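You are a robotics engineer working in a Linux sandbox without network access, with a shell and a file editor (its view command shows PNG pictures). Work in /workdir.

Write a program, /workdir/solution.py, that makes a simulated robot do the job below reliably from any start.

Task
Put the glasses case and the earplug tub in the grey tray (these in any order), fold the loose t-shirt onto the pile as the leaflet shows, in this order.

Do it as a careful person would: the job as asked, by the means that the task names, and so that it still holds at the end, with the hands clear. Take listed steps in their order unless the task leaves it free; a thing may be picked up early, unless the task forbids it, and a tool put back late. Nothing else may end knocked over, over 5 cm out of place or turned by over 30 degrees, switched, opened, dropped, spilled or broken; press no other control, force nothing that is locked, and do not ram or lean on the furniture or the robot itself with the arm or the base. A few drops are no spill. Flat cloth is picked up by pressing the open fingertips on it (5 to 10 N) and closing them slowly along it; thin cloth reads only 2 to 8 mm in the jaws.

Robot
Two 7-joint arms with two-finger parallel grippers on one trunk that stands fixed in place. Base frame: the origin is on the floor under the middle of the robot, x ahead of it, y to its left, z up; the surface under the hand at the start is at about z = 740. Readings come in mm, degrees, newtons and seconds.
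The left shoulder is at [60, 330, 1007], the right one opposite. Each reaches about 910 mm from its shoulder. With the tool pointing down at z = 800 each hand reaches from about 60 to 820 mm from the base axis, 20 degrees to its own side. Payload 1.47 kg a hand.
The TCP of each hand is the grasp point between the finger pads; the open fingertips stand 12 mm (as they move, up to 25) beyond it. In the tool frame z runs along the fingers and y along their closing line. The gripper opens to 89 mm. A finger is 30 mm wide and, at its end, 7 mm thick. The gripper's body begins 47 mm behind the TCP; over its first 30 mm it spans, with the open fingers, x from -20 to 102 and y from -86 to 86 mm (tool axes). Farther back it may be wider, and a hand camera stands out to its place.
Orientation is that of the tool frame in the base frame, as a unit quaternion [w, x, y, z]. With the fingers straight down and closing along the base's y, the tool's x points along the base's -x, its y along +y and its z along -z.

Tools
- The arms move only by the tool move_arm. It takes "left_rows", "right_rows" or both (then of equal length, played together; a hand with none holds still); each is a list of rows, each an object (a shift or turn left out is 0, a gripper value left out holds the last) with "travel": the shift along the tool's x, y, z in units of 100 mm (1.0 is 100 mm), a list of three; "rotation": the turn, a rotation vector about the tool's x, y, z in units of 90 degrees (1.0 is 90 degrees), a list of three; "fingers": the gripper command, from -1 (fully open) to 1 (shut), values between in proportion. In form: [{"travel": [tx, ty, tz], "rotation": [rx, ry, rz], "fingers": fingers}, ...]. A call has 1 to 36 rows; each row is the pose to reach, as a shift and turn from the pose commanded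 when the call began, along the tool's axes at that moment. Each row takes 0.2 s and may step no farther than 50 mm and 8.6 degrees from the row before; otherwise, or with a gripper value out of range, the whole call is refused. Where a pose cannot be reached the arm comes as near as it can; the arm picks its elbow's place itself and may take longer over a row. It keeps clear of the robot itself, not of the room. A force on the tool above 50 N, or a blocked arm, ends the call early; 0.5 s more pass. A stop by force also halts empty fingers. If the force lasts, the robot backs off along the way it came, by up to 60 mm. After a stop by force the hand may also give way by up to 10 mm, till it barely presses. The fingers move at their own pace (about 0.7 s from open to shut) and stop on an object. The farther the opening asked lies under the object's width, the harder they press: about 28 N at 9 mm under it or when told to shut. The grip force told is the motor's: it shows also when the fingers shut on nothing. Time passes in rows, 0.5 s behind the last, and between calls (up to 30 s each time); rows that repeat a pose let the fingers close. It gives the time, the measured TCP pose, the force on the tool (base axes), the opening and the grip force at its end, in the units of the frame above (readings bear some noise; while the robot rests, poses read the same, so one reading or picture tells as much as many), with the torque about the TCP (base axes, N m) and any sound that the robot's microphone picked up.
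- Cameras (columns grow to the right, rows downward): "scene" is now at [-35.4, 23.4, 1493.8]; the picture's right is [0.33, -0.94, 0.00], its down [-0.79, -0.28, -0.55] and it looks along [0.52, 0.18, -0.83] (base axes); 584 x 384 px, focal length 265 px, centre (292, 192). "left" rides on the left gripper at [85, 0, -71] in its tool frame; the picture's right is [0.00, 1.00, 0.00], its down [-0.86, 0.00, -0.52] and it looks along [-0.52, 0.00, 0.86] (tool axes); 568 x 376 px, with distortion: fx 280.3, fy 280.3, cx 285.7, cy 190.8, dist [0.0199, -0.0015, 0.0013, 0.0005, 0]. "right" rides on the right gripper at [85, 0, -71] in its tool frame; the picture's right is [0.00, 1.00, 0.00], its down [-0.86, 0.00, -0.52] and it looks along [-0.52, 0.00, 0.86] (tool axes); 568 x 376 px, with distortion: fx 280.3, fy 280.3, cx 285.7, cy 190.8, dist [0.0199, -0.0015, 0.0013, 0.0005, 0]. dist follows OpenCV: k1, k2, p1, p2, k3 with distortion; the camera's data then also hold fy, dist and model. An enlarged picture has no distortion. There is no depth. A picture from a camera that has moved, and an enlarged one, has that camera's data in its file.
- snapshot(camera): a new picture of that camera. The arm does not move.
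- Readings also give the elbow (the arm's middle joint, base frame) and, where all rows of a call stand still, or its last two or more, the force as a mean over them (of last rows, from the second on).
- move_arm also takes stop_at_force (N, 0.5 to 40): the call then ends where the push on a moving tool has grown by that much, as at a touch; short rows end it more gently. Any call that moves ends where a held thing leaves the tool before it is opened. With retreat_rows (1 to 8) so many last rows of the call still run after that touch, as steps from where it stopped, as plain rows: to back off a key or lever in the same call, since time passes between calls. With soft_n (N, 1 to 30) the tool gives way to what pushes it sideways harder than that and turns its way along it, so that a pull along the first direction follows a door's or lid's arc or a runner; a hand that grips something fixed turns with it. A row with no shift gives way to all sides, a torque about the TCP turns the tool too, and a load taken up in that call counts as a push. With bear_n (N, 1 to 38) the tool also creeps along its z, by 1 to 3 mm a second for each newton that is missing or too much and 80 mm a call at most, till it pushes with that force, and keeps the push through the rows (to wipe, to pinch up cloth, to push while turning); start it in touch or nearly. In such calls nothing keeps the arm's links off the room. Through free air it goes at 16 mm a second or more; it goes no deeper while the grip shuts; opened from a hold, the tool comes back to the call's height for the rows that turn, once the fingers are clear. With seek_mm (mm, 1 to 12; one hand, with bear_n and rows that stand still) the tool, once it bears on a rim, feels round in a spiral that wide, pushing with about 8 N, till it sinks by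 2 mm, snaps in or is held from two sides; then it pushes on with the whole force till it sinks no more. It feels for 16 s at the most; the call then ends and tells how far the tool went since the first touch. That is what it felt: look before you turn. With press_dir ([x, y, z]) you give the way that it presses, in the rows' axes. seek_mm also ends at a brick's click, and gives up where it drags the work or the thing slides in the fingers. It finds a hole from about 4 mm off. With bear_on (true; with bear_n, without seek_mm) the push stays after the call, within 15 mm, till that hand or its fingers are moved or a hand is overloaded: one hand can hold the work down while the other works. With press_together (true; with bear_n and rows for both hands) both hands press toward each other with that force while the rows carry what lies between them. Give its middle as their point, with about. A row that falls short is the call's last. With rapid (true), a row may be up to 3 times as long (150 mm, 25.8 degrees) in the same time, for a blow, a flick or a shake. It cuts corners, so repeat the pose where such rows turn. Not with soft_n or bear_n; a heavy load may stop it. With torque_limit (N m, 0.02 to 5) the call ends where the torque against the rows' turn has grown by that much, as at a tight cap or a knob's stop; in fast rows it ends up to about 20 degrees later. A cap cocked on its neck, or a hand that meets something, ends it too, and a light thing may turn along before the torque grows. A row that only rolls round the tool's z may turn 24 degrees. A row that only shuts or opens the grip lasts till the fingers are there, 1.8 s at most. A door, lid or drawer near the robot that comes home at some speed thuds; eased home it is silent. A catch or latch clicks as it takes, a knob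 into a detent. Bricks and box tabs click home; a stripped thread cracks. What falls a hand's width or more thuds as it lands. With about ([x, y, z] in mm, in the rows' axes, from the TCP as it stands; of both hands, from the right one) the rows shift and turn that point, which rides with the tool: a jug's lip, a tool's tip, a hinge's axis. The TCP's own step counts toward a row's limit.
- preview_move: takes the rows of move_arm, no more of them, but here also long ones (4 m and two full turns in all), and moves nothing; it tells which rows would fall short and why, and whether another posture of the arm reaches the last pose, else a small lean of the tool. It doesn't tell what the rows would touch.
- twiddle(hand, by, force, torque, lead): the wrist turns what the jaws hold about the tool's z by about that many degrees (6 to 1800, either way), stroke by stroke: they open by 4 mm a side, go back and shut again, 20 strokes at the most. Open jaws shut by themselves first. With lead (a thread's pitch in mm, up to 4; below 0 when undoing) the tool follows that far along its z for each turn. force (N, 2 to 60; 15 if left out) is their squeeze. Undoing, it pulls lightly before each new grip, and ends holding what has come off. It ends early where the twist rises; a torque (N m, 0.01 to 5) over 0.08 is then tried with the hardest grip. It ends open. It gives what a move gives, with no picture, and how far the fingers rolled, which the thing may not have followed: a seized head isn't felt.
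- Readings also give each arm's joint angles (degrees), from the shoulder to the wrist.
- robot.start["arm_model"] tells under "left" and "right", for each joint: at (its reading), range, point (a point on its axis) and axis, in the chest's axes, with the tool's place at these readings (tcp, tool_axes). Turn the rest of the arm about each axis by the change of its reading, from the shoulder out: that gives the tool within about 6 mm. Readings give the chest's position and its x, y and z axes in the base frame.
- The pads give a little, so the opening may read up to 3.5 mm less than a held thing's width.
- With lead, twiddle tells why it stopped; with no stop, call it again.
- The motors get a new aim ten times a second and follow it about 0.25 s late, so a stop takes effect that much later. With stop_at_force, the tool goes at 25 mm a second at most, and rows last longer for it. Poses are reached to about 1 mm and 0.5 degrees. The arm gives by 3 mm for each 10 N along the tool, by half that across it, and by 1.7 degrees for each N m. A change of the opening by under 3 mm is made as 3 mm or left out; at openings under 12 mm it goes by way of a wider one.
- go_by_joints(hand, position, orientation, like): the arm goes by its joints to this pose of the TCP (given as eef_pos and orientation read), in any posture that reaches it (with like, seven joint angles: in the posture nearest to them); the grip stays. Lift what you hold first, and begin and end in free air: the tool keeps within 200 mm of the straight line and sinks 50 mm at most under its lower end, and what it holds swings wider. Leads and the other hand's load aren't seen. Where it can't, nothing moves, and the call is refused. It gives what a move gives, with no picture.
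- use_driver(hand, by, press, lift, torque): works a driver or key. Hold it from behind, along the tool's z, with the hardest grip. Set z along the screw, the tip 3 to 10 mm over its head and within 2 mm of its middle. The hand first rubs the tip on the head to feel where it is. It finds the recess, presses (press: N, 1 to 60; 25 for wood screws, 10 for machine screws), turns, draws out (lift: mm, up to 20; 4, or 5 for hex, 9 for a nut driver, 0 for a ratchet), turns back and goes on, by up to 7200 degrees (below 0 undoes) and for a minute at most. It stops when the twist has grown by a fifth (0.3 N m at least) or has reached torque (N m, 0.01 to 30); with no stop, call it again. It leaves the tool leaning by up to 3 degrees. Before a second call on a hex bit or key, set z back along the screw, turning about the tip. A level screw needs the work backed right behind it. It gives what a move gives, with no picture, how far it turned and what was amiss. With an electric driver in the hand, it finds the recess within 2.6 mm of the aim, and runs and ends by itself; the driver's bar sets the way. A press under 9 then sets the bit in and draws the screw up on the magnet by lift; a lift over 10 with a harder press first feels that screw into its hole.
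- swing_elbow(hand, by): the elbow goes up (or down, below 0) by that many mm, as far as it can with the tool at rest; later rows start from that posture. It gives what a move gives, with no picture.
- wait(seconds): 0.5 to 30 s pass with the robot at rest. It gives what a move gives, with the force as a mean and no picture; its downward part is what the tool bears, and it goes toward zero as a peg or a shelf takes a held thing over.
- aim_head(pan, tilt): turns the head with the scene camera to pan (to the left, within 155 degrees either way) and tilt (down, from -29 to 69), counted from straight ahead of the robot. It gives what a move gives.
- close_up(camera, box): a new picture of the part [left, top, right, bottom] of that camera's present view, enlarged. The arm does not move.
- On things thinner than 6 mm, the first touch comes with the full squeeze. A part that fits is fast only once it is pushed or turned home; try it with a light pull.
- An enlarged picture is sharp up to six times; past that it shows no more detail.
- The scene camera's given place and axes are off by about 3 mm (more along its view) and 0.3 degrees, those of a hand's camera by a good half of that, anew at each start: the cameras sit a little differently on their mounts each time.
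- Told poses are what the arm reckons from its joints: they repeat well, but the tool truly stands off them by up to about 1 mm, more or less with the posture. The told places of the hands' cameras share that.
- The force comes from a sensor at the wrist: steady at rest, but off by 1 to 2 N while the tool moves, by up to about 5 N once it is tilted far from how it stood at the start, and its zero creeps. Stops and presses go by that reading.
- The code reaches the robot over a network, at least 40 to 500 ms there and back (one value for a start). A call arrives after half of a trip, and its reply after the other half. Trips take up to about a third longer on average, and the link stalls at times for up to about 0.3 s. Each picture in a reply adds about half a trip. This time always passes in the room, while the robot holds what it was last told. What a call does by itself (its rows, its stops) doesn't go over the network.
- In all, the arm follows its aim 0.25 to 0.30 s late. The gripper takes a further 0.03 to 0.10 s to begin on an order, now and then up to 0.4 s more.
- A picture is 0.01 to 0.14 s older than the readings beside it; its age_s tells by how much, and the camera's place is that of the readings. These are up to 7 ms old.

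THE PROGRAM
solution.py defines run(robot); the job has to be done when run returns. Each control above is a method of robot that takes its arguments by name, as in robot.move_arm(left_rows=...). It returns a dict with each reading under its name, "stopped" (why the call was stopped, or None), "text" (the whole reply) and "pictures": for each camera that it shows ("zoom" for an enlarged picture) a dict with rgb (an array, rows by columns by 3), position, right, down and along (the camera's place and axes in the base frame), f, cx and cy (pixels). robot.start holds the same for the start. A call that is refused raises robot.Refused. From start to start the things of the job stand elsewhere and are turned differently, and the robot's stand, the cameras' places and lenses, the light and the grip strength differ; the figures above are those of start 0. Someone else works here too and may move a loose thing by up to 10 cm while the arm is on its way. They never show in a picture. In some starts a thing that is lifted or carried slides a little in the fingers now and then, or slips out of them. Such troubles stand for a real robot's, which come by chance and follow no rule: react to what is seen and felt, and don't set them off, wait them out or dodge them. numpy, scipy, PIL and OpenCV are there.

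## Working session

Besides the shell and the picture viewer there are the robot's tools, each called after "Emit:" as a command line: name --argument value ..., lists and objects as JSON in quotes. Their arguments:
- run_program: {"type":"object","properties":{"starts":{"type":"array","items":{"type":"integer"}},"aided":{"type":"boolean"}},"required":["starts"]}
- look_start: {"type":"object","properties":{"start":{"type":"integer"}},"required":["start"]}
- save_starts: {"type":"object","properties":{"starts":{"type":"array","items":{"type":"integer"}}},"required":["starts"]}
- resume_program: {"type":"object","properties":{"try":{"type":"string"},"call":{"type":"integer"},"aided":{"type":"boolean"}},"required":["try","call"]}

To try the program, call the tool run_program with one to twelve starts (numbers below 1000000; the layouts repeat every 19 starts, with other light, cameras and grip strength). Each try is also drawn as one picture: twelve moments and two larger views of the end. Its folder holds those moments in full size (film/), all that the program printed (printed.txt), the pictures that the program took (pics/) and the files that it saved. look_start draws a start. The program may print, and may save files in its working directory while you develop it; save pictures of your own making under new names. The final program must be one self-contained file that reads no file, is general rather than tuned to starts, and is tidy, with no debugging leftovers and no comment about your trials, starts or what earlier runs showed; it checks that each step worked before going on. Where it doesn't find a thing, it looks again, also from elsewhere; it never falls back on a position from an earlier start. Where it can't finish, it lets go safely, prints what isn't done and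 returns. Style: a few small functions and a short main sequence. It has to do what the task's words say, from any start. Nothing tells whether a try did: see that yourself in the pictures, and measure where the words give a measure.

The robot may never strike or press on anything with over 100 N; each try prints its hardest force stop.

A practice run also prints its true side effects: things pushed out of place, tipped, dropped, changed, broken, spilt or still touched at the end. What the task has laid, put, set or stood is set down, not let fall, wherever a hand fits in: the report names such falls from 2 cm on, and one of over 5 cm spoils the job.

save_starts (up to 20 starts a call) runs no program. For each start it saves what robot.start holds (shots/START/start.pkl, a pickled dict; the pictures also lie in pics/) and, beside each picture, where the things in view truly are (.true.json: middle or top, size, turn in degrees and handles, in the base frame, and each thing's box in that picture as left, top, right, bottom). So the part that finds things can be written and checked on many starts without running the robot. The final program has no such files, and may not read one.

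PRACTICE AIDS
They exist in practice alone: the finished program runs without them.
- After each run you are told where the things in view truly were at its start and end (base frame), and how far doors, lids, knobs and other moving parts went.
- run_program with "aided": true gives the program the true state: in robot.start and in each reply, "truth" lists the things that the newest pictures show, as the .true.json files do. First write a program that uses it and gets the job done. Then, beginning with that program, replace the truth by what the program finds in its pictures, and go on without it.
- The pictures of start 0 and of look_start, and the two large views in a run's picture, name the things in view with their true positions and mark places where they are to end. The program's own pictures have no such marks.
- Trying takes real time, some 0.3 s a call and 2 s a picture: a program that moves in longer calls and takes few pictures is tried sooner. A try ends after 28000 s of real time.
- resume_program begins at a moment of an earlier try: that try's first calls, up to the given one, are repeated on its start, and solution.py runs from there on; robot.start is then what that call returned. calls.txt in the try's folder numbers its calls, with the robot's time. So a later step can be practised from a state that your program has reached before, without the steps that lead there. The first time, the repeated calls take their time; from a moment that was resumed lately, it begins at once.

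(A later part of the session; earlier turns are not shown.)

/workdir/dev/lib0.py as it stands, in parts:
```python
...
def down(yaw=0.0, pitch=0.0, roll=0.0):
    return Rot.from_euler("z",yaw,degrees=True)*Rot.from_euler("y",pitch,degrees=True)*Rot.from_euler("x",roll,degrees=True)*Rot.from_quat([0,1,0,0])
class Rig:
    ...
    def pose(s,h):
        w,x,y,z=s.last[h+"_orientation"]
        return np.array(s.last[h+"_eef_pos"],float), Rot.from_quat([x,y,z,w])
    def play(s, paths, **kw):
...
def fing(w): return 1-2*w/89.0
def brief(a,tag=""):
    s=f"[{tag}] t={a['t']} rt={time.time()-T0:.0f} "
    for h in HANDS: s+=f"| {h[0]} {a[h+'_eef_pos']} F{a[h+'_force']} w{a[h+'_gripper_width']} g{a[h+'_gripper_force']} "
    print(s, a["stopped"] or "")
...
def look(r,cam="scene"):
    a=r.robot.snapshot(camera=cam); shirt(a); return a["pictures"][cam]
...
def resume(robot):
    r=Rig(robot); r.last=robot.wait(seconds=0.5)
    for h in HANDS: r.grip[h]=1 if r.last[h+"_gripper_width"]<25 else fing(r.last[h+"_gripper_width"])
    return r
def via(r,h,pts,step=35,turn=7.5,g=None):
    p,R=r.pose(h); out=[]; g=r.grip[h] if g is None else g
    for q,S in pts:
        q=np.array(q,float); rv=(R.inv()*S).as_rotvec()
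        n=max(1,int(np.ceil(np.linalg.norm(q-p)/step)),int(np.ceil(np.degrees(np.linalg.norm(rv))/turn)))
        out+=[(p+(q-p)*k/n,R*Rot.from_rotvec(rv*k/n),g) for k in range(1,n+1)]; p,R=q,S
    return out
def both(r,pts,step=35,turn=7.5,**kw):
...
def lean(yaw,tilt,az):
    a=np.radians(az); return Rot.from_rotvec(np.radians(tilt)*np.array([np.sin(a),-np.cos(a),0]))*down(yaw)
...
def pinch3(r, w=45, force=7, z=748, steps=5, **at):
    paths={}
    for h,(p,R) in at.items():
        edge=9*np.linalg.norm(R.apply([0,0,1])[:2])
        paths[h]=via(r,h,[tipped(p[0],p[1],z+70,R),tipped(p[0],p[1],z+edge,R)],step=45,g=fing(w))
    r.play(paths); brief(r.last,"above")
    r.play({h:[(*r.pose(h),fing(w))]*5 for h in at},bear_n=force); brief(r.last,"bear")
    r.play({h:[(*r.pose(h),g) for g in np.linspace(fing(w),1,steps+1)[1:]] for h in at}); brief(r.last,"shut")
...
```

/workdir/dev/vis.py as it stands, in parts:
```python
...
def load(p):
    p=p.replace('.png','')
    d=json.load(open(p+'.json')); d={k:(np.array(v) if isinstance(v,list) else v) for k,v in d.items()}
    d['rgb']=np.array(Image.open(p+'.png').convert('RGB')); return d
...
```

View /tmp/a.png

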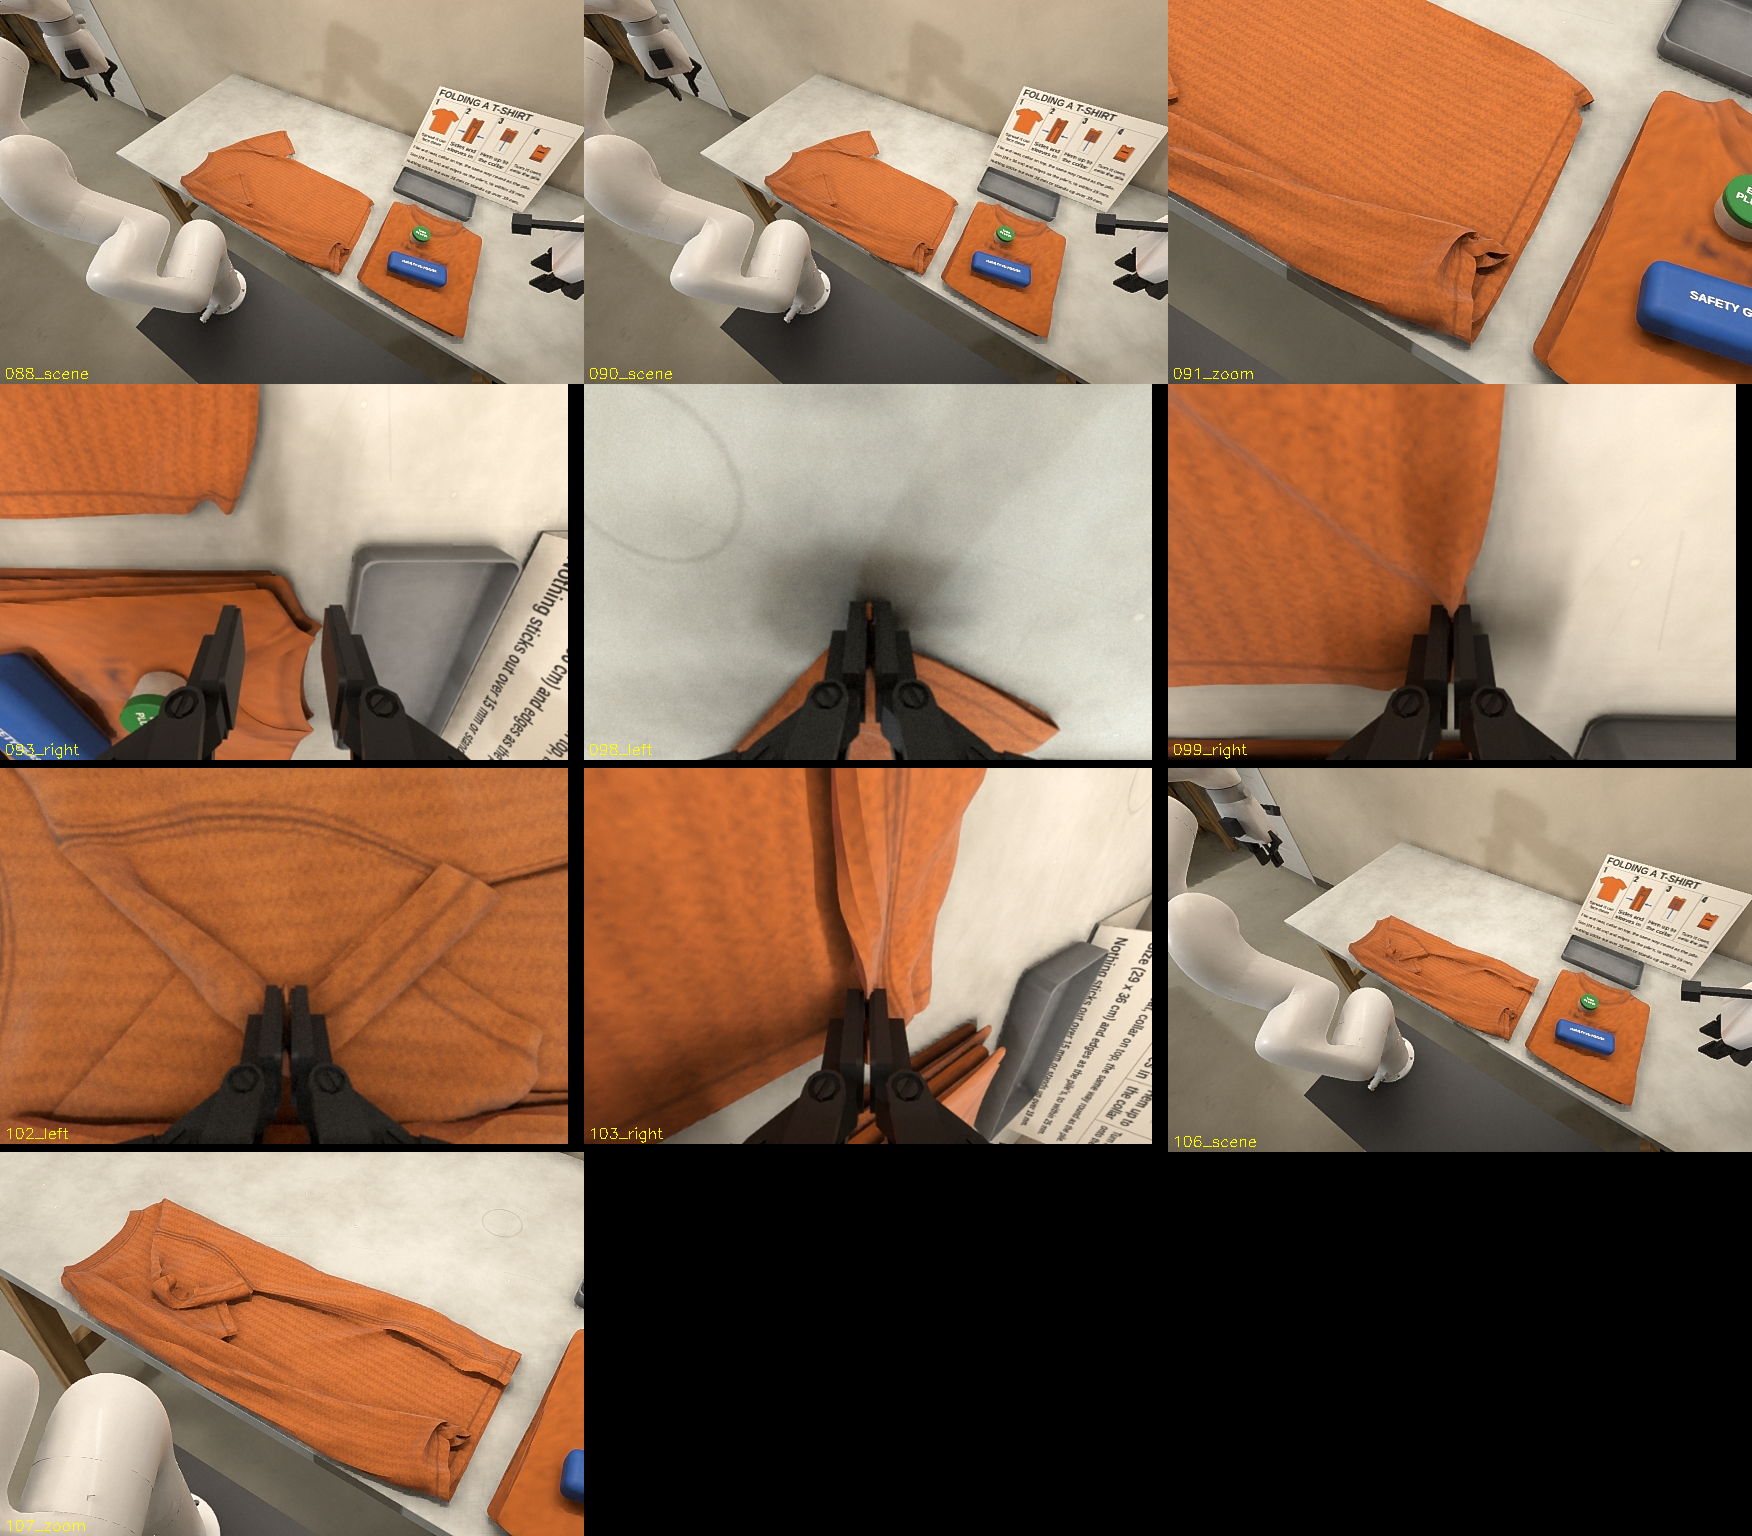

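View /workdir/start0/pics/000_scene.png

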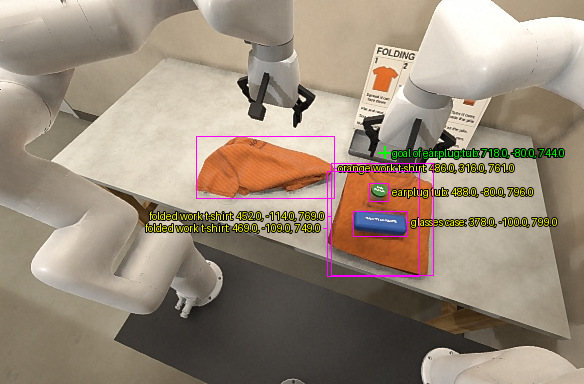

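View /tmp/b.png

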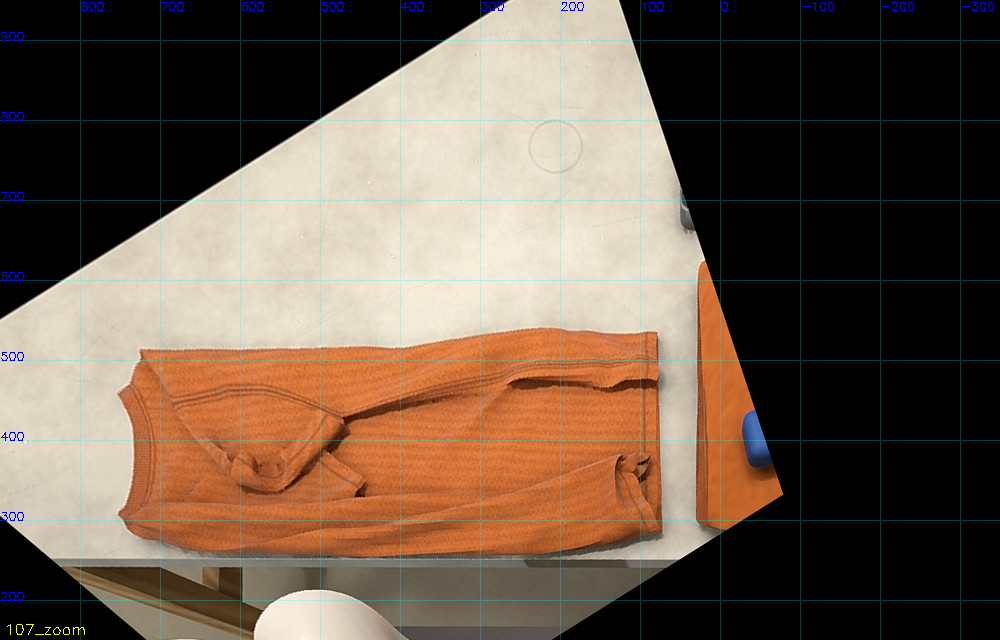

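```bash
cd /workdir; python3 - <<'E'
import json,pickle
for s in range(19):
    t=json.load(open(f'shots/{s}/pics/000_scene.true.json'))['things']
    d={}
    for x in t: d.setdefault(x['name'],x)
    f=lambda n,k: d[n][k] if n in d else None
    print(s,'pile',f('folded work t-shirt','centre'),f('folded work t-shirt','yaw'),'tray',f('grey tray inside','top'),f('grey tray inside','yaw'),'case',f('glasses case','centre'),f('glasses case','yaw'),'tub',f('earplug tub','centre'))
E
tail -5 runs/013_start0/calls.txt
```

```text
0 pile [452.0, -114.0, 769.0] -89.0 tray [718.0, -80.0, 744.0] -90.0 case [378.0, -100.0, 799.0] -78.0 tub [488.0, -80.0, 796.0]
1 pile [402.0, -264.0, 769.0] -89.0 tray [668.0, -230.0, 744.0] -90.0 case [328.0, -250.0, 799.0] -78.0 tub [438.0, -230.0, 796.0]
2 pile [552.0, -214.0, 769.0] -89.0 tray [818.0, -180.0, 744.0] -90.0 case [478.0, -200.0, 799.0] -78.0 tub [588.0, -180.0, 796.0]
3 pile [452.0, -264.0, 769.0] -89.0 tray [718.0, -230.0, 744.0] -90.0 case [378.0, -250.0, 799.0] -78.0 tub [488.0, -230.0, 796.0]
4 pile [402.0, -214.0, 769.0] -89.0 tray [668.0, -180.0, 744.0] -90.0 case [328.0, -200.0, 799.0] -78.0 tub [438.0, -180.0, 796.0]
5 pile [451.0, -210.0, 769.0] -88.0 tray [718.0, -180.0, 744.0] -90.0 case [377.0, -197.0, 799.0] -77.0 tub [487.0, -176.0, 796.0]
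6 pile [501.0, -241.0, 769.0] -88.0 tray [768.0, -230.0, 744.0] -90.0 case [427.0, -228.0, 799.0] -77.0 tub [537.0, -207.0, 796.0]
7 pile [402.0, -214.0, 769.0] -89.0 tray [668.0, -180.0, 744.0] -90.0 case [328.0, -200.0, 799.0] -78.0 tub [438.0, -180.0, 796.0]
8 pile [401.0, -262.0, 769.0] -89.0 tray [668.0, -230.0, 744.0] -90.0 case [328.0, -248.0, 799.0] -78.0 tub [438.0, -228.0, 796.0]
9 pile [402.0, -264.0, 769.0] -89.0 tray [668.0, -230.0, 744.0] -90.0 case [328.0, -250.0, 799.0] -78.0 tub [438.0, -230.0, 796.0]
10 pile [502.0, -264.0, 769.0] -89.0 tray [768.0, -230.0, 744.0] -90.0 case [428.0, -250.0, 799.0] -78.0 tub [538.0, -230.0, 796.0]
11 pile [402.0, -264.0, 769.0] -89.0 tray [668.0, -230.0, 744.0] -90.0 case [328.0, -250.0, 799.0] -78.0 tub [438.0, -230.0, 796.0]
12 pile [452.0, -214.0, 769.0] -89.0 tray [718.0, -180.0, 744.0] -90.0 case [378.0, -200.0, 799.0] -78.0 tub [488.0, -180.0, 796.0]
13 pile [502.0, -114.0, 769.0] -89.0 tray [768.0, -80.0, 744.0] -90.0 case [428.0, -100.0, 799.0] -78.0 tub [538.0, -80.0, 796.0]
14 pile [402.0, -164.0, 769.0] -89.0 tray [668.0, -130.0, 744.0] -90.0 case [328.0, -150.0, 799.0] -78.0 tub [438.0, -130.0, 796.0]
15 pile [502.0, -264.0, 769.0] -89.0 tray [768.0, -230.0, 744.0] -90.0 case [428.0, -250.0, 799.0] -78.0 tub [538.0, -230.0, 796.0]
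16 pile [452.0, -214.0, 769.0] -89.0 tray [718.0, -180.0, 744.0] -90.0 case [378.0, -200.0, 799.0] -78.0 tub [488.0, -180.0, 796.0]
17 pile [400.0, -105.0, 769.0] -89.0 tray [668.0, -80.0, 744.0] -90.0 case [327.0, -91.0, 799.0] -78.0 tub [437.0, -71.0, 796.0]
18 pile [402.0, -264.0, 769.0] -89.0 tray [668.0, -230.0, 744.0] -90.0 case [328.0, -250.0, 799.0] -78.0 tub [438.0, -230.0, 796.0]
77 132.7 s snapshot
78 135.0 s move_arm
79 138.1 s move_arm
80 138.3 s snapshot
81 138.6 s close_up
```

```bash
cd /workdir; cat dev/lib0.py > solution.py; cat >> solution.py <<'E'
def mv(r,h,pts,g=None,step=45,turn=8.4,**kw): return r.play({h:via(r,h,pts,step=step,turn=turn,g=g)},**kw)
def run(robot):
    r=resume(robot); h="right"
    R=down(-78)
    mv(r,h,[([378,-100,930],R)],g=fing(80)); look(r,"right")
    mv(r,h,[([378,-100,808],R)]); brief(r.last)
    r.play({h:[(*r.pose(h),fing(44))]}); brief(r.last,"grip")
    S=lean(-90,5,0)
    mv(r,h,[([378,-100,880],R),([718,-120,860],S)]); brief(r.last); look(r,"right")
    mv(r,h,[([718,-120,785],S)]); mv(r,h,[([718,-120,765],S)],stop_at_force=4); brief(r.last,"down")
    r.play({h:[(*r.pose(h),fing(66))]}); brief(r.last,"open")
    R=down(-180)
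    mv(r,h,[([718,-120,880],S),([488,-80,900],R)],g=None); r.grip[h]=fing(80); look(r,"right")
    mv(r,h,[([488,-80,806],R)]); r.play({h:[(*r.pose(h),fing(41))]}); brief(r.last,"grip")
    mv(r,h,[([488,-80,880],R),([718,0,860],S),([718,0,785],S)]);  mv(r,h,[([718,0,760],S)],stop_at_force=4); brief(r.last,"down")
    r.play({h:[(*r.pose(h),fing(64))]}); brief(r.last,"open")
    mv(r,h,[([700,0,880],S)]); look(r)
    both(r,[[([510,80,900],down(180)),([300,80,900],down(-180))]],step=48,turn=8.4)
    look(r,"left"); look(r,"right")
    pinch3(r,z=750,w=50,steps=5,left=([508,92],down(180)),right=([305,90],down(-180)))
    look(r,"left"); look(r,"right"); look(r)
E
```

```text
(no output)
```

Emit:
resume_program --try "013_start0" --call 81 --aided true

```text
start 0: the program crashed; ended at 163 s after 15 calls; force stops 0; side effects: plug tub is still touched; picture: runs/014_start0/film.png
truly, at the start (base frame, mm): glasses case middle [378.0, -100.0, 799.0], turned -78.0 degrees; grey tray inside top [718.0, -80.0, 744.0], turned -90.0 degrees; earplug tub middle [488.0, -80.0, 796.0], turned -90.0 degrees; orange work t-shirt middle [486.0, 316.0, 761.0], its own corners (two of the hem, then the upper outer ends) [[383.0, 340.0, 761.0], [433.0, 302.0, 759.0], [383.0, 331.0, 741.0], [348.0, 510.0, 741.0]], the middle of its top edge [558.0, 447.0, 741.0], 25% lying open; folded work t-shirt middle [452.0, -114.0, 769.0], turned -89.0 degrees; folded work t-shirt middle [469.0, -109.0, 749.0], turned -91.0 degrees
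truly, at the end (base frame, mm): glasses case middle [720.0, -120.0, 764.0], turned -90.0 degrees; grey tray inside top [718.0, -80.0, 744.0], turned -90.0 degrees; earplug tub middle [679.0, -14.0, 854.0], turned -15.0 degrees; orange work t-shirt middle [373.0, 426.0, 749.0], its own corners (two of the hem, then the upper outer ends) [[484.0, 77.0, 756.0], [359.0, 89.0, 755.0], [418.0, 578.0, 745.0], [345.0, 583.0, 778.0]], the middle of its top edge [380.0, 733.0, 742.0], 49% lying open; grey tray middle [718.0, -80.0, 755.0], turned -90.0 degrees; t-shirt leaflet middle [899.0, -150.0, 873.0], turned -90.0 degrees; folded work t-shirt middle [452.0, -114.0, 769.0], turned -89.0 degrees; folded work t-shirt middle [469.0, -109.0, 749.0], turned -91.0 degrees
718.8, -120.3, 774.2] F[-0.4, 0.0, -0.3] w65.9 g0.0  
   shirt {'top_z': 782.0, 'own_corners': [[484.0, 77.0, 756.0], [359.0, 89.0, 755.0], [418.0, 578.0, 745.0], [345.0, 583.0, 778.0]], 'lies_open': 0.49, 'neck': [380.0, 733.0, 742.0]}
[grip] t=159.8 rt=111 | l [249.8, 851.2, 1099.1] F[0.3, -0.3, 0.2] w35.5 g0.0 | r [488.8, -78.9, 806.7] F[0.0, 0.4, -0.3] w49.6 g22.3  
   NOTE ['right hand out of reach, approached as far as the arm can: row 12 (row 12: joint 1 at its end (1 is at the shoulder); short by 19.0 mm and 7.0 degrees)']
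t: 163.0
left_eef_pos: [250.3, 851.2, 1099.0]
left_orientation: [0.001, 0.985, 0.173, 0.001]
left_force: [0.0, -0.1, 0.1]
left_wrist_torque: [0.02, 0.0, 0.01]
left_gripper_width: 35.5
left_gripper_force: 0.0
left_joint angles: [60.9, -50.6, -83.3, 69.8, -53.5, 107.6, -21.0]
left_elbow: [-1.9, 550.1, 1198.1]
right_eef_pos: [678.2, -13.8, 863.6]
right_orientation: [0.03, 0.792, 0.609, 0.029]
right_force: [-0.3, 0.1, -0.5]
right_wrist_torque: [-0.01, -0.06, -0.01]
right_gripper_width: 49.6
right_gripper_force: 22.0
right_joint angles: [175.2, -79.2, -90.2, 58.4, -85.0, 93.2, -21.5]
right_elbow: [351.1, -302.1, 1062.0]
right hand out of reach, approached as far as the arm can: row 12 (row 12: joint 1 at its end (1 is at the shoulder); short by 19.0 mm and 7.0 degrees)
right joints allow a turn about the tool's z of: [190.0, -150.0]
chest position: [0.1, 0.1, 1007.1]
chest axes: [[1.0, -0.0001, 0.0], [0.0001, 1.0, 0.0], [0.0, 0.0, 1.0]]
head pan, tilt: [32.1, 51.9]
Traceback (most recent call last):
  File "solution.py", line 130, in run
    mv(r,h,[([488,-80,880],R),([718,0,860],S),([718,0,785],S)]);  mv(r,h,[([718,0,760],S)],stop_at_force=4); brief(r.last,"down")
    ~~^^^^^^^^^^^^^^^^^^^^^^^^^^^^^^^^^^^^^^^^^^^^^^^^^^^^^^^^^
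  File "solution.py", line 116, in mv
    def mv(r,h,pts,g=None,step=45,turn=8.4,**kw): return r.play({h:via(r,h,pts,step=step,turn=turn,g=g)},**kw)
                                                         ~~~~~~^^^^^^^^^^^^^^^^^^^^^^^^^^^^^^^^^^^^^^^^^^^^^^^
  File "solution.py", line 27, in play
    if "out of reach" in s.last["text"]: print(s.last["text"]); raise RuntimeError('reach')
                                                                ^^^^^^^^^^^^^^^^^^^^^^^^^^^
RuntimeError: reach
```

```bash
cd /workdir; cat runs/014_start0/printed.txt | head -20; python3 - <<'E'
import pickle,numpy as np
np.set_printoptions(precision=3,suppress=True)
S=pickle.load(open('shots/0/start.pkl','rb'))
for h in ('left','right'):
    m=S['arm_model'][h]
    for k,v in m.items(): print(h,k,np.array(v))
for s in range(19):
    S=pickle.load(open(f'shots/{s}/start.pkl','rb'))
    print(s,S['left_eef_pos'],S['right_eef_pos'],S['left_joint angles'],S['right_joint angles'],S['chest position'])
print([k for k in S])
E
grep -h "joint angles" runs/*/printed.txt | head -40
```

```text
   shirt {'top_z': 782.0, 'own_corners': [[484.0, 77.0, 756.0], [359.0, 89.0, 755.0], [418.0, 578.0, 745.0], [345.0, 583.0, 778.0]], 'lies_open': 0.49, 'neck': [380.0, 733.0, 742.0]}
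[] t=143.5 rt=98 | l [250.1, 851.1, 1099.5] F[-0.4, -0.1, 0.8] w35.5 g0.0 | r [377.7, -99.9, 808.4] F[0.0, 0.5, -0.4] w79.7 g0.0  
[grip] t=144.9 rt=99 | l [249.9, 851.2, 1099.1] F[0.1, -0.3, 0.6] w35.5 g0.1 | r [377.9, -99.9, 808.4] F[0.5, -0.1, -0.2] w52.8 g23.9  
[] t=147.8 rt=102 | l [249.9, 851.2, 1099.1] F[0.0, -0.2, 0.2] w35.5 g0.0 | r [717.5, -118.9, 858.2] F[-0.4, 0.3, -1.6] w52.8 g23.8  
   shirt {'top_z': 782.0, 'own_corners': [[484.0, 77.0, 756.0], [359.0, 89.0, 755.0], [418.0, 578.0, 745.0], [345.0, 583.0, 778.0]], 'lies_open': 0.49, 'neck': [380.0, 733.0, 742.0]}
   NOTE ["stopped in row 1 (right hand): the force on the tool changed by as much as was asked; the commanded pose now lies on the row's line, as far along as the tool got"]
STOPPED stopped in row 1 (right hand): the force on the tool changed by as much as was asked; the commanded pose now lies on the row's line, as far along as the tool got
[down] t=151.1 rt=105 | l [249.8, 851.2, 1099.1] F[0.0, 0.1, 0.4] w35.5 g0.0 | r [718.8, -120.4, 774.2] F[-0.5, -0.4, -0.4] w52.8 g23.7  stopped in row 1 (right hand): the force on the tool changed by as much as was asked; the commanded pose now lies on the row's line, as far along as the tool got
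[open] t=152.2 rt=106 | l [249.8, 851.2, 1099.1] F[0.1, 0.0, 0.3] w35.5 g0.1 | r [718.8, -120.3, 774.2] F[-0.4, 0.0, -0.3] w65.9 g0.0  
   shirt {'top_z': 782.0, 'own_corners': [[484.0, 77.0, 756.0], [359.0, 89.0, 755.0], [418.0, 578.0, 745.0], [345.0, 583.0, 778.0]], 'lies_open': 0.49, 'neck': [380.0, 733.0, 742.0]}
[grip] t=159.8 rt=111 | l [249.8, 851.2, 1099.1] F[0.3, -0.3, 0.2] w35.5 g0.0 | r [488.8, -78.9, 806.7] F[0.0, 0.4, -0.3] w49.6 g22.3  
   NOTE ['right hand out of reach, approached as far as the arm can: row 12 (row 12: joint 1 at its end (1 is at the shoulder); short by 19.0 mm and 7.0 degrees)']
t: 163.0
left_eef_pos: [250.3, 851.2, 1099.0]
left_orientation: [0.001, 0.985, 0.173, 0.001]
left_force: [0.0, -0.1, 0.1]
left_wrist_torque: [0.02, 0.0, 0.01]
left_gripper_width: 35.5
left_gripper_force: 0.0
left_joint angles: [60.9, -50.6, -83.3, 69.8, -53.5, 107.6, -21.0]
left at [  84.49  -38.13  -46.95  117.83  -26.87   90.31 -135.71]
left range [[-175.  175.]
 [-116.  118.]
 [-175.  175.]
 [  -3.  181.]
 [-175.  175.]
 [ -95.  178.]
 [-175.  175.]]
left point [[ 60.  330.    0. ]
 [ 60.  330.    0. ]
 [ 42.6 510.1 230.5]
 [ 83.5 485.7 252.6]
 [353.  272.1 323.7]
 [353.  272.1 323.7]
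 [407.6 219.1 226.7]]
left axis [[ 0.     0.    -1.   ]
 [ 0.995  0.096  0.   ]
 [ 0.059 -0.615 -0.787]
 [ 0.624  0.638 -0.451]
 [-0.717  0.698 -0.005]
 [ 0.698  0.717  0.001]
 [-0.001 -0.001  1.   ]]
left slides [False False False False False False False]
left tcp [407.7 219.2  76.9]
left tool_axes [[-1.    -0.001 -0.001]
 [-0.001  1.     0.001]
 [ 0.001  0.001 -1.   ]]
right at [  35.34  -10.55    3.9   110.61    0.73   79.85 -140.93]
right range [[-175.  175.]
 [-116.  118.]
 [-175.  175.]
 [  -3.  181.]
 [-175.  175.]
 [ -95.  178.]
 [-175.  175.]]
right point [[  60.  -330.     0. ]
 [  60.  -330.     0. ]
 [  16.2 -361.   288. ]
 [  56.2 -328.3  297.6]
 [ 328.  -106.6  313.9]
 [ 328.  -106.6  313.9]
 [ 387.1  -58.7  217. ]]
right axis [[ 0.     0.     1.   ]
 [-0.578  0.816  0.   ]
 [-0.149 -0.106  0.983]
 [-0.632  0.775 -0.013]
 [ 0.765  0.62  -0.175]
 [-0.63   0.777  0.   ]
 [ 0.001  0.001 -1.   ]]
right slides [False False False False False False False]
right tcp [387.2 -58.5  67.2]
right tool_axes [[-1.     0.001 -0.001]
 [ 0.001  1.     0.001]
 [ 0.001  0.001 -1.   ]]
0 [407.7, 219.4, 1084.0] [387.2, -58.4, 1074.4] [84.5, -38.1, -46.9, 117.8, -26.9, 90.3, -135.7] [35.3, -10.5, 3.9, 110.6, 0.7, 79.9, -140.9] [0.1, 0.1, 1007.1]
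1 [442.0, 138.1, 1010.5] [389.6, -249.0, 1080.7] [40.2, -9.7, -12.6, 119.9, -2.2, 69.6, -151.4] [75.3, -41.3, -41.8, 122.3, -26.1, 90.9, -139.1] [0.0, -0.0, 1007.0]
2 [365.2, 141.6, 1082.0] [372.2, -121.1, 1078.9] [61.3, -25.7, -23.1, 120.5, -9.8, 83.4, -138.5] [61.3, -21.9, -22.3, 118.4, -8.2, 82.1, -138.4] [0.3, -0.1, 1007.0]
3 [446.3, 122.6, 1051.3] [394.5, -241.6, 1045.5] [41.0, -8.2, -11.9, 111.8, -1.8, 76.1, -150.3] [75.2, -40.5, -44.1, 127.3, -27.0, 84.9, -138.5] [-0.1, 0.1, 1006.9]
4 [428.1, 174.8, 1067.8] [371.5, -125.6, 1095.5] [39.2, -15.9, -14.0, 116.2, -3.9, 79.4, -153.6] [59.5, -22.1, -20.8, 116.1, -7.8, 84.6, -139.1] [0.0, 0.0, 1006.8]
5 [369.3, 132.4, 1076.9] [475.7, -249.1, 1013.6] [61.0, -23.8, -22.6, 120.1, -9.0, 82.2, -138.5] [92.9, -35.2, -66.0, 118.4, -32.4, 79.4, -141.9] [-0.1, 0.1, 1007.1]
6 [440.3, 140.9, 1053.6] [439.0, -239.6, 1067.8] [44.7, -11.1, -16.5, 114.0, -3.2, 76.6, -150.8] [94.4, -43.6, -56.1, 115.5, -35.0, 92.1, -134.4] [0.0, -0.0, 1007.0]
7 [426.1, 180.8, 1056.0] [420.0, -194.3, 1053.6] [67.4, -21.5, -37.8, 118.7, -13.2, 78.9, -145.8] [81.5, -30.6, -47.7, 120.4, -22.4, 81.9, -138.7] [-0.2, 0.1, 1007.0]
8 [508.6, 102.7, 1029.8] [409.1, -216.4, 1049.8] [5.4, 5.1, 22.5, 101.0, -2.1, 74.4, -151.7] [78.6, -35.1, -45.9, 123.6, -24.7, 83.1, -138.5] [-0.0, -0.0, 1006.8]
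9 [380.5, 91.1, 1060.2] [409.0, -216.7, 1047.6] [49.9, -15.7, -11.4, 117.5, -3.1, 78.0, -140.4] [78.6, -35.3, -46.1, 124.0, -24.9, 82.8, -138.5] [-0.0, 0.2, 1007.1]
10 [439.6, 144.2, 1026.4] [361.0, -152.6, 1085.3] [40.2, -11.0, -12.9, 118.6, -2.6, 72.2, -151.7] [58.9, -27.7, -21.4, 121.7, -10.1, 84.0, -139.3] [0.0, 0.0, 1007.1]
11 [432.3, 165.2, 1047.3] [399.2, -235.0, 1055.5] [39.8, -14.4, -14.1, 118.3, -3.6, 75.7, -152.9] [76.0, -38.7, -44.0, 124.9, -25.9, 85.5, -138.8] [-0.1, -0.0, 1007.0]
12 [432.8, 162.8, 1068.9] [368.1, -133.0, 1088.9] [65.2, -17.2, -35.1, 114.2, -9.9, 80.1, -146.9] [59.7, -23.7, -21.3, 118.3, -8.4, 84.0, -139.2] [-0.2, -0.0, 1007.1]
13 [411.1, 213.1, 1075.2] [446.8, -119.8, 1049.0] [84.5, -36.7, -47.7, 118.6, -26.3, 88.2, -135.9] [41.6, -7.8, -12.2, 111.7, -1.7, 76.0, -150.1] [-0.1, 0.1, 1006.9]
14 [557.9, 325.7, 1004.5] [426.7, -180.1, 1064.8] [108.3, -45.2, -82.5, 102.7, -44.8, 86.2, -147.4] [83.2, -27.3, -48.6, 116.7, -20.2, 82.5, -139.4] [0.0, 0.1, 1007.0]
15 [379.4, 97.5, 1096.5] [463.2, -250.8, 998.3] [38.8, -15.9, -2.3, 112.1, -0.7, 83.8, -143.3] [95.0, -42.7, -65.5, 122.0, -38.7, 81.5, -136.4] [0.1, -0.2, 1007.0]
16 [368.0, 134.2, 1077.5] [364.5, -143.4, 1079.9] [61.2, -24.3, -22.8, 120.3, -9.2, 82.4, -138.5] [59.8, -25.7, -22.0, 121.1, -9.5, 83.2, -139.1] [-0.0, 0.0, 1007.1]
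17 [372.2, 275.1, 1082.9] [383.8, -78.8, 1074.4] [80.3, -51.8, -42.3, 124.1, -32.3, 97.6, -134.0] [43.4, -13.5, -4.9, 113.4, -1.1, 80.1, -141.1] [-0.0, 0.0, 1007.0]
18 [448.2, 115.6, 1007.4] [442.4, -261.7, 1025.3] [27.0, -6.2, 1.9, 117.1, 0.1, 69.2, -151.2] [93.5, -49.5, -59.2, 121.9, -40.8, 89.3, -133.3] [0.0, 0.0, 1007.1]
['stopped', 'text', 't', 'left_eef_pos', 'left_orientation', 'left_force', 'left_wrist_torque', 'left_gripper_width', 'left_gripper_force', 'left_joint angles', 'left_elbow', 'right_eef_pos', 'right_orientation', 'right_force', 'right_wrist_torque', 'right_gripper_width', 'right_gripper_force', 'right_joint angles', 'right_elbow', 'chest position', 'chest axes', 'head pan, tilt', 'pictures', 'arm_model']
left_joint angles: [82.1, -38.0, -49.1, 103.5, -28.4, 102.0, -146.6]
right_joint angles: [28.1, -10.8, 5.4, 126.6, -29.5, 37.9, -126.9]
left_joint angles: [68.5, -72.5, -39.8, 99.7, -55.4, 132.1, -169.8]
right_joint angles: [53.0, -67.5, -40.3, 121.6, -40.4, 113.3, -164.1]
left_joint angles: [68.5, -72.4, -39.8, 99.8, -55.4, 132.1, -169.8]
right_joint angles: [53.0, -67.3, -40.4, 121.5, -40.5, 113.3, -164.1]
left_joint angles: [100.5, -20.6, -61.4, 52.7, -55.5, 48.9, -159.4]
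right_joint angles: [40.1, -55.9, -29.3, 129.7, -24.4, 101.4, -162.5]
left_joint angles: [116.5, -12.9, -66.7, 53.1, -44.7, 44.3, -158.6]
right_joint angles: [7.3, -30.0, 46.3, 144.1, -61.4, 14.3, -85.5]
left_joint angles: [104.6, -57.7, -60.8, 74.5, -95.8, 49.5, 19.2]
right_joint angles: [35.4, 36.7, 9.9, 23.7, -39.7, 38.4, 48.0]
left_joint angles: [60.9, -50.6, -83.3, 69.8, -53.5, 107.6, -21.0]
right_joint angles: [175.2, -79.2, -90.2, 58.4, -85.0, 93.2, -21.5]
```

View /workdir/runs/014_start0/film.png

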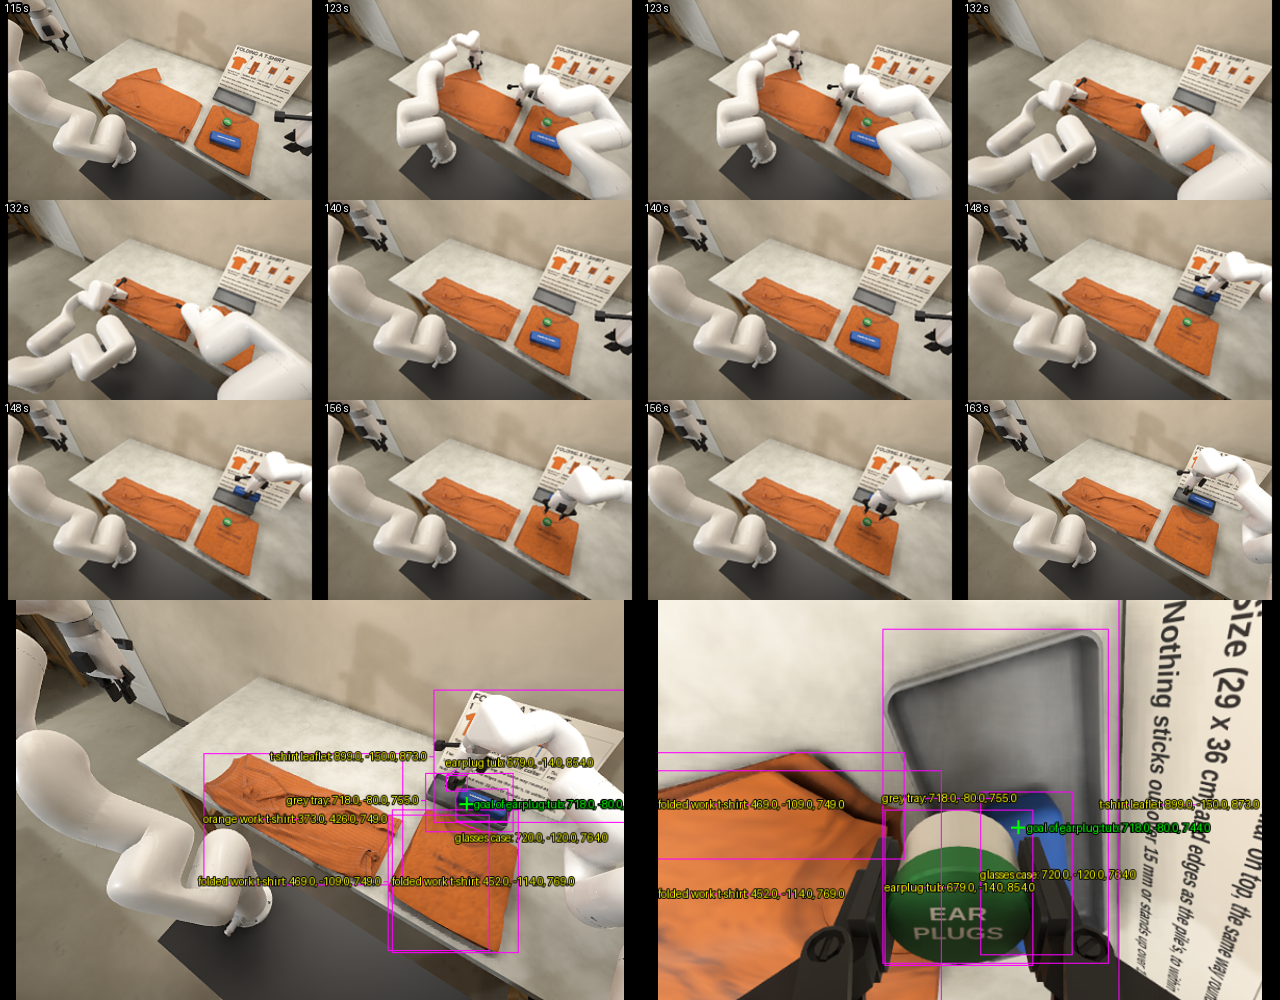

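```bash
cd /workdir; tail -4 runs/014_start0/calls.txt; cat >> dev/lib0.py <<'E'
def mv(r,h,pts,g=None,step=45,turn=8.4,**kw): return r.play({h:via(r,h,pts,step=step,turn=turn,g=g)},**kw)
def jgo(r,h,p,R):
    s=1 if h=="right" else -1
    d=np.array(p)-200*R.apply([0,0,1])-[60,-330*s,1007]; az=np.degrees(np.arctan2(d[1],d[0])); D=np.hypot(d[0],d[1])
    xx=R.apply([1,0,0]); zz=R.apply([0,0,1]); u=xx+zz*0
    roll=(np.degrees(np.arctan2(u[1],u[0]))-az+180)%360-180
    like=[s*az,np.interp(D,[300,700],[-25,55]),0,np.interp(D,[300,700],[130,30]),0,80,-s*roll]
    x,y,z,w=R.as_quat()
    r.last=r.robot.go_by_joints(hand=h,position=[float(v) for v in p],orientation=[w,x,y,z],like=[float(v) for v in like])
    print("  jgo",h,np.round(like),r.last[h+"_joint angles"],r.last["t"])
def joints(r): print("   J",r.last["left_joint angles"],r.last["right_joint angles"])
E
cat dev/lib0.py > solution.py; cat >> solution.py <<'E'
def run(robot):
    r=resume(robot); h="right"; r.grip[h]=fing(41); S=lean(-90,5,0); brief(r.last)
    jgo(r,h,[690,-10,880],S)
    mv(r,h,[([718,0,860],S),([718,0,785],S)]);  mv(r,h,[([718,0,760],S)],stop_at_force=4); brief(r.last,"down")
    r.play({h:[(*r.pose(h),fing(64))]}); brief(r.last,"open")
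    mv(r,h,[([700,0,880],S)]); joints(r)
    mv(r,h,[([300,80,900],down(-180))]); joints(r)
    jgo(r,"left",[510,80,900],down(180))
    look(r,"left"); look(r,"right")
    pinch3(r,z=750,w=50,steps=5,left=([508,92],down(180)),right=([305,90],down(-180))); joints(r)
    look(r,"left"); look(r,"right"); look(r)
E
```

```text
93 156.1 s snapshot
94 157.7 s move_arm
95 159.8 s move_arm
96 163.0 s move_arm
```

Emit:
resume_program --try "014_start0" --call 96 --aided true

```text
start 0: the program crashed; ended at 164 s after 2 calls; force stops 0; side effects: plug tub is still touched; picture: runs/015_start0/film.png
truly, at the start (base frame, mm): glasses case middle [378.0, -100.0, 799.0], turned -78.0 degrees; grey tray inside top [718.0, -80.0, 744.0], turned -90.0 degrees; earplug tub middle [488.0, -80.0, 796.0], turned -90.0 degrees; orange work t-shirt middle [486.0, 316.0, 761.0], its own corners (two of the hem, then the upper outer ends) [[383.0, 340.0, 761.0], [433.0, 302.0, 759.0], [383.0, 331.0, 741.0], [348.0, 510.0, 741.0]], the middle of its top edge [558.0, 447.0, 741.0], 25% lying open; folded work t-shirt middle [452.0, -114.0, 769.0], turned -89.0 degrees; folded work t-shirt middle [469.0, -109.0, 749.0], turned -91.0 degrees
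truly, at the end (base frame, mm): glasses case middle [720.0, -120.0, 764.0], turned -90.0 degrees; grey tray inside top [718.0, -80.0, 744.0], turned -90.0 degrees; earplug tub middle [679.0, -14.0, 854.0], turned -15.0 degrees; orange work t-shirt middle [373.0, 426.0, 749.0], its own corners (two of the hem, then the upper outer ends) [[484.0, 77.0, 756.0], [359.0, 89.0, 755.0], [418.0, 578.0, 745.0], [345.0, 583.0, 778.0]], the middle of its top edge [380.0, 733.0, 742.0], 49% lying open; grey tray middle [718.0, -80.0, 755.0], turned -90.0 degrees; t-shirt leaflet middle [899.0, -150.0, 873.0], turned -90.0 degrees; folded work t-shirt middle [452.0, -114.0, 769.0], turned -89.0 degrees; folded work t-shirt middle [469.0, -109.0, 749.0], turned -91.0 degrees
[] t=164.2 rt=17 | l [250.1, 851.3, 1099.0] F[0.0, -0.2, 0.2] w35.5 g0.1 | r [678.3, -13.9, 864.3] F[-0.1, 0.0, -0.8] w49.6 g22.0  
Traceback (most recent call last):
  File "solution.py", line 129, in run
    jgo(r,h,[690,-10,880],S)
    ~~~^^^^^^^^^^^^^^^^^^^^^
  File "solution.py", line 124, in jgo
    r.last=r.robot.go_by_joints(hand=h,position=[float(v) for v in p],orientation=[w,x,y,z],like=[float(v) for v in like])
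           ~~~~~~~~~~~~~~~~~~~~^^^^^^^^^^^^^^^^^^^^^^^^^^^^^^^^^^^^^^^^^^^^^^^^^^^^^^^^^^^^^^^^^^^^^^^^^^^^^^^^^^^^^^^^^^^
Refused: it found no way there; nothing moved
```

```bash
cd /workdir; cat dev/lib0.py > solution.py; cat >> solution.py <<'E'
def run(robot):
    r=Rig(robot); h="right"; print("wall",time.time()%10000)
    def rep(t): print(t,r.last["t"],r.last[h+"_eef_pos"],r.last[h+"_joint angles"],r.last[h+"_elbow"])
    def m(p,R):
        try: mv(r,h,[(p,R)])
        except Exception as e: print(e)
        rep("mv")
    def j(p,R):
        try: jgo(r,h,p,R)
        except Exception as e: print(e)
        rep("jg")
    def s(by):
        try: r.last=robot.swing_elbow(hand=h,by=by)
        except Exception as e: print(e)
        rep("sw")
    mv(r,"left",[([400,500,1050],down(90))])
    j([500,-250,950],down(-150))
    m([700,-150,900],down(-150)); m([500,-250,950],down(-150)); m([300,-250,950],down(-150)); m([500,-250,950],down(-150)); m([700,-150,900],down(-150))
    s(200)
    m([300,80,900],down(-90)); m([350,-250,1050],down(-90)); m([600,0,900],down(-90)); s(200); m([350,-250,1050],down(-90)); s(200); m([600,0,900],down(-90))
    j([600,0,900],down(-90)); m([300,-650,1000],down(-180)); m([600,0,900],down(-90))
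    print("wall",time.time()%10000)
E
```

```text
(no output)
```

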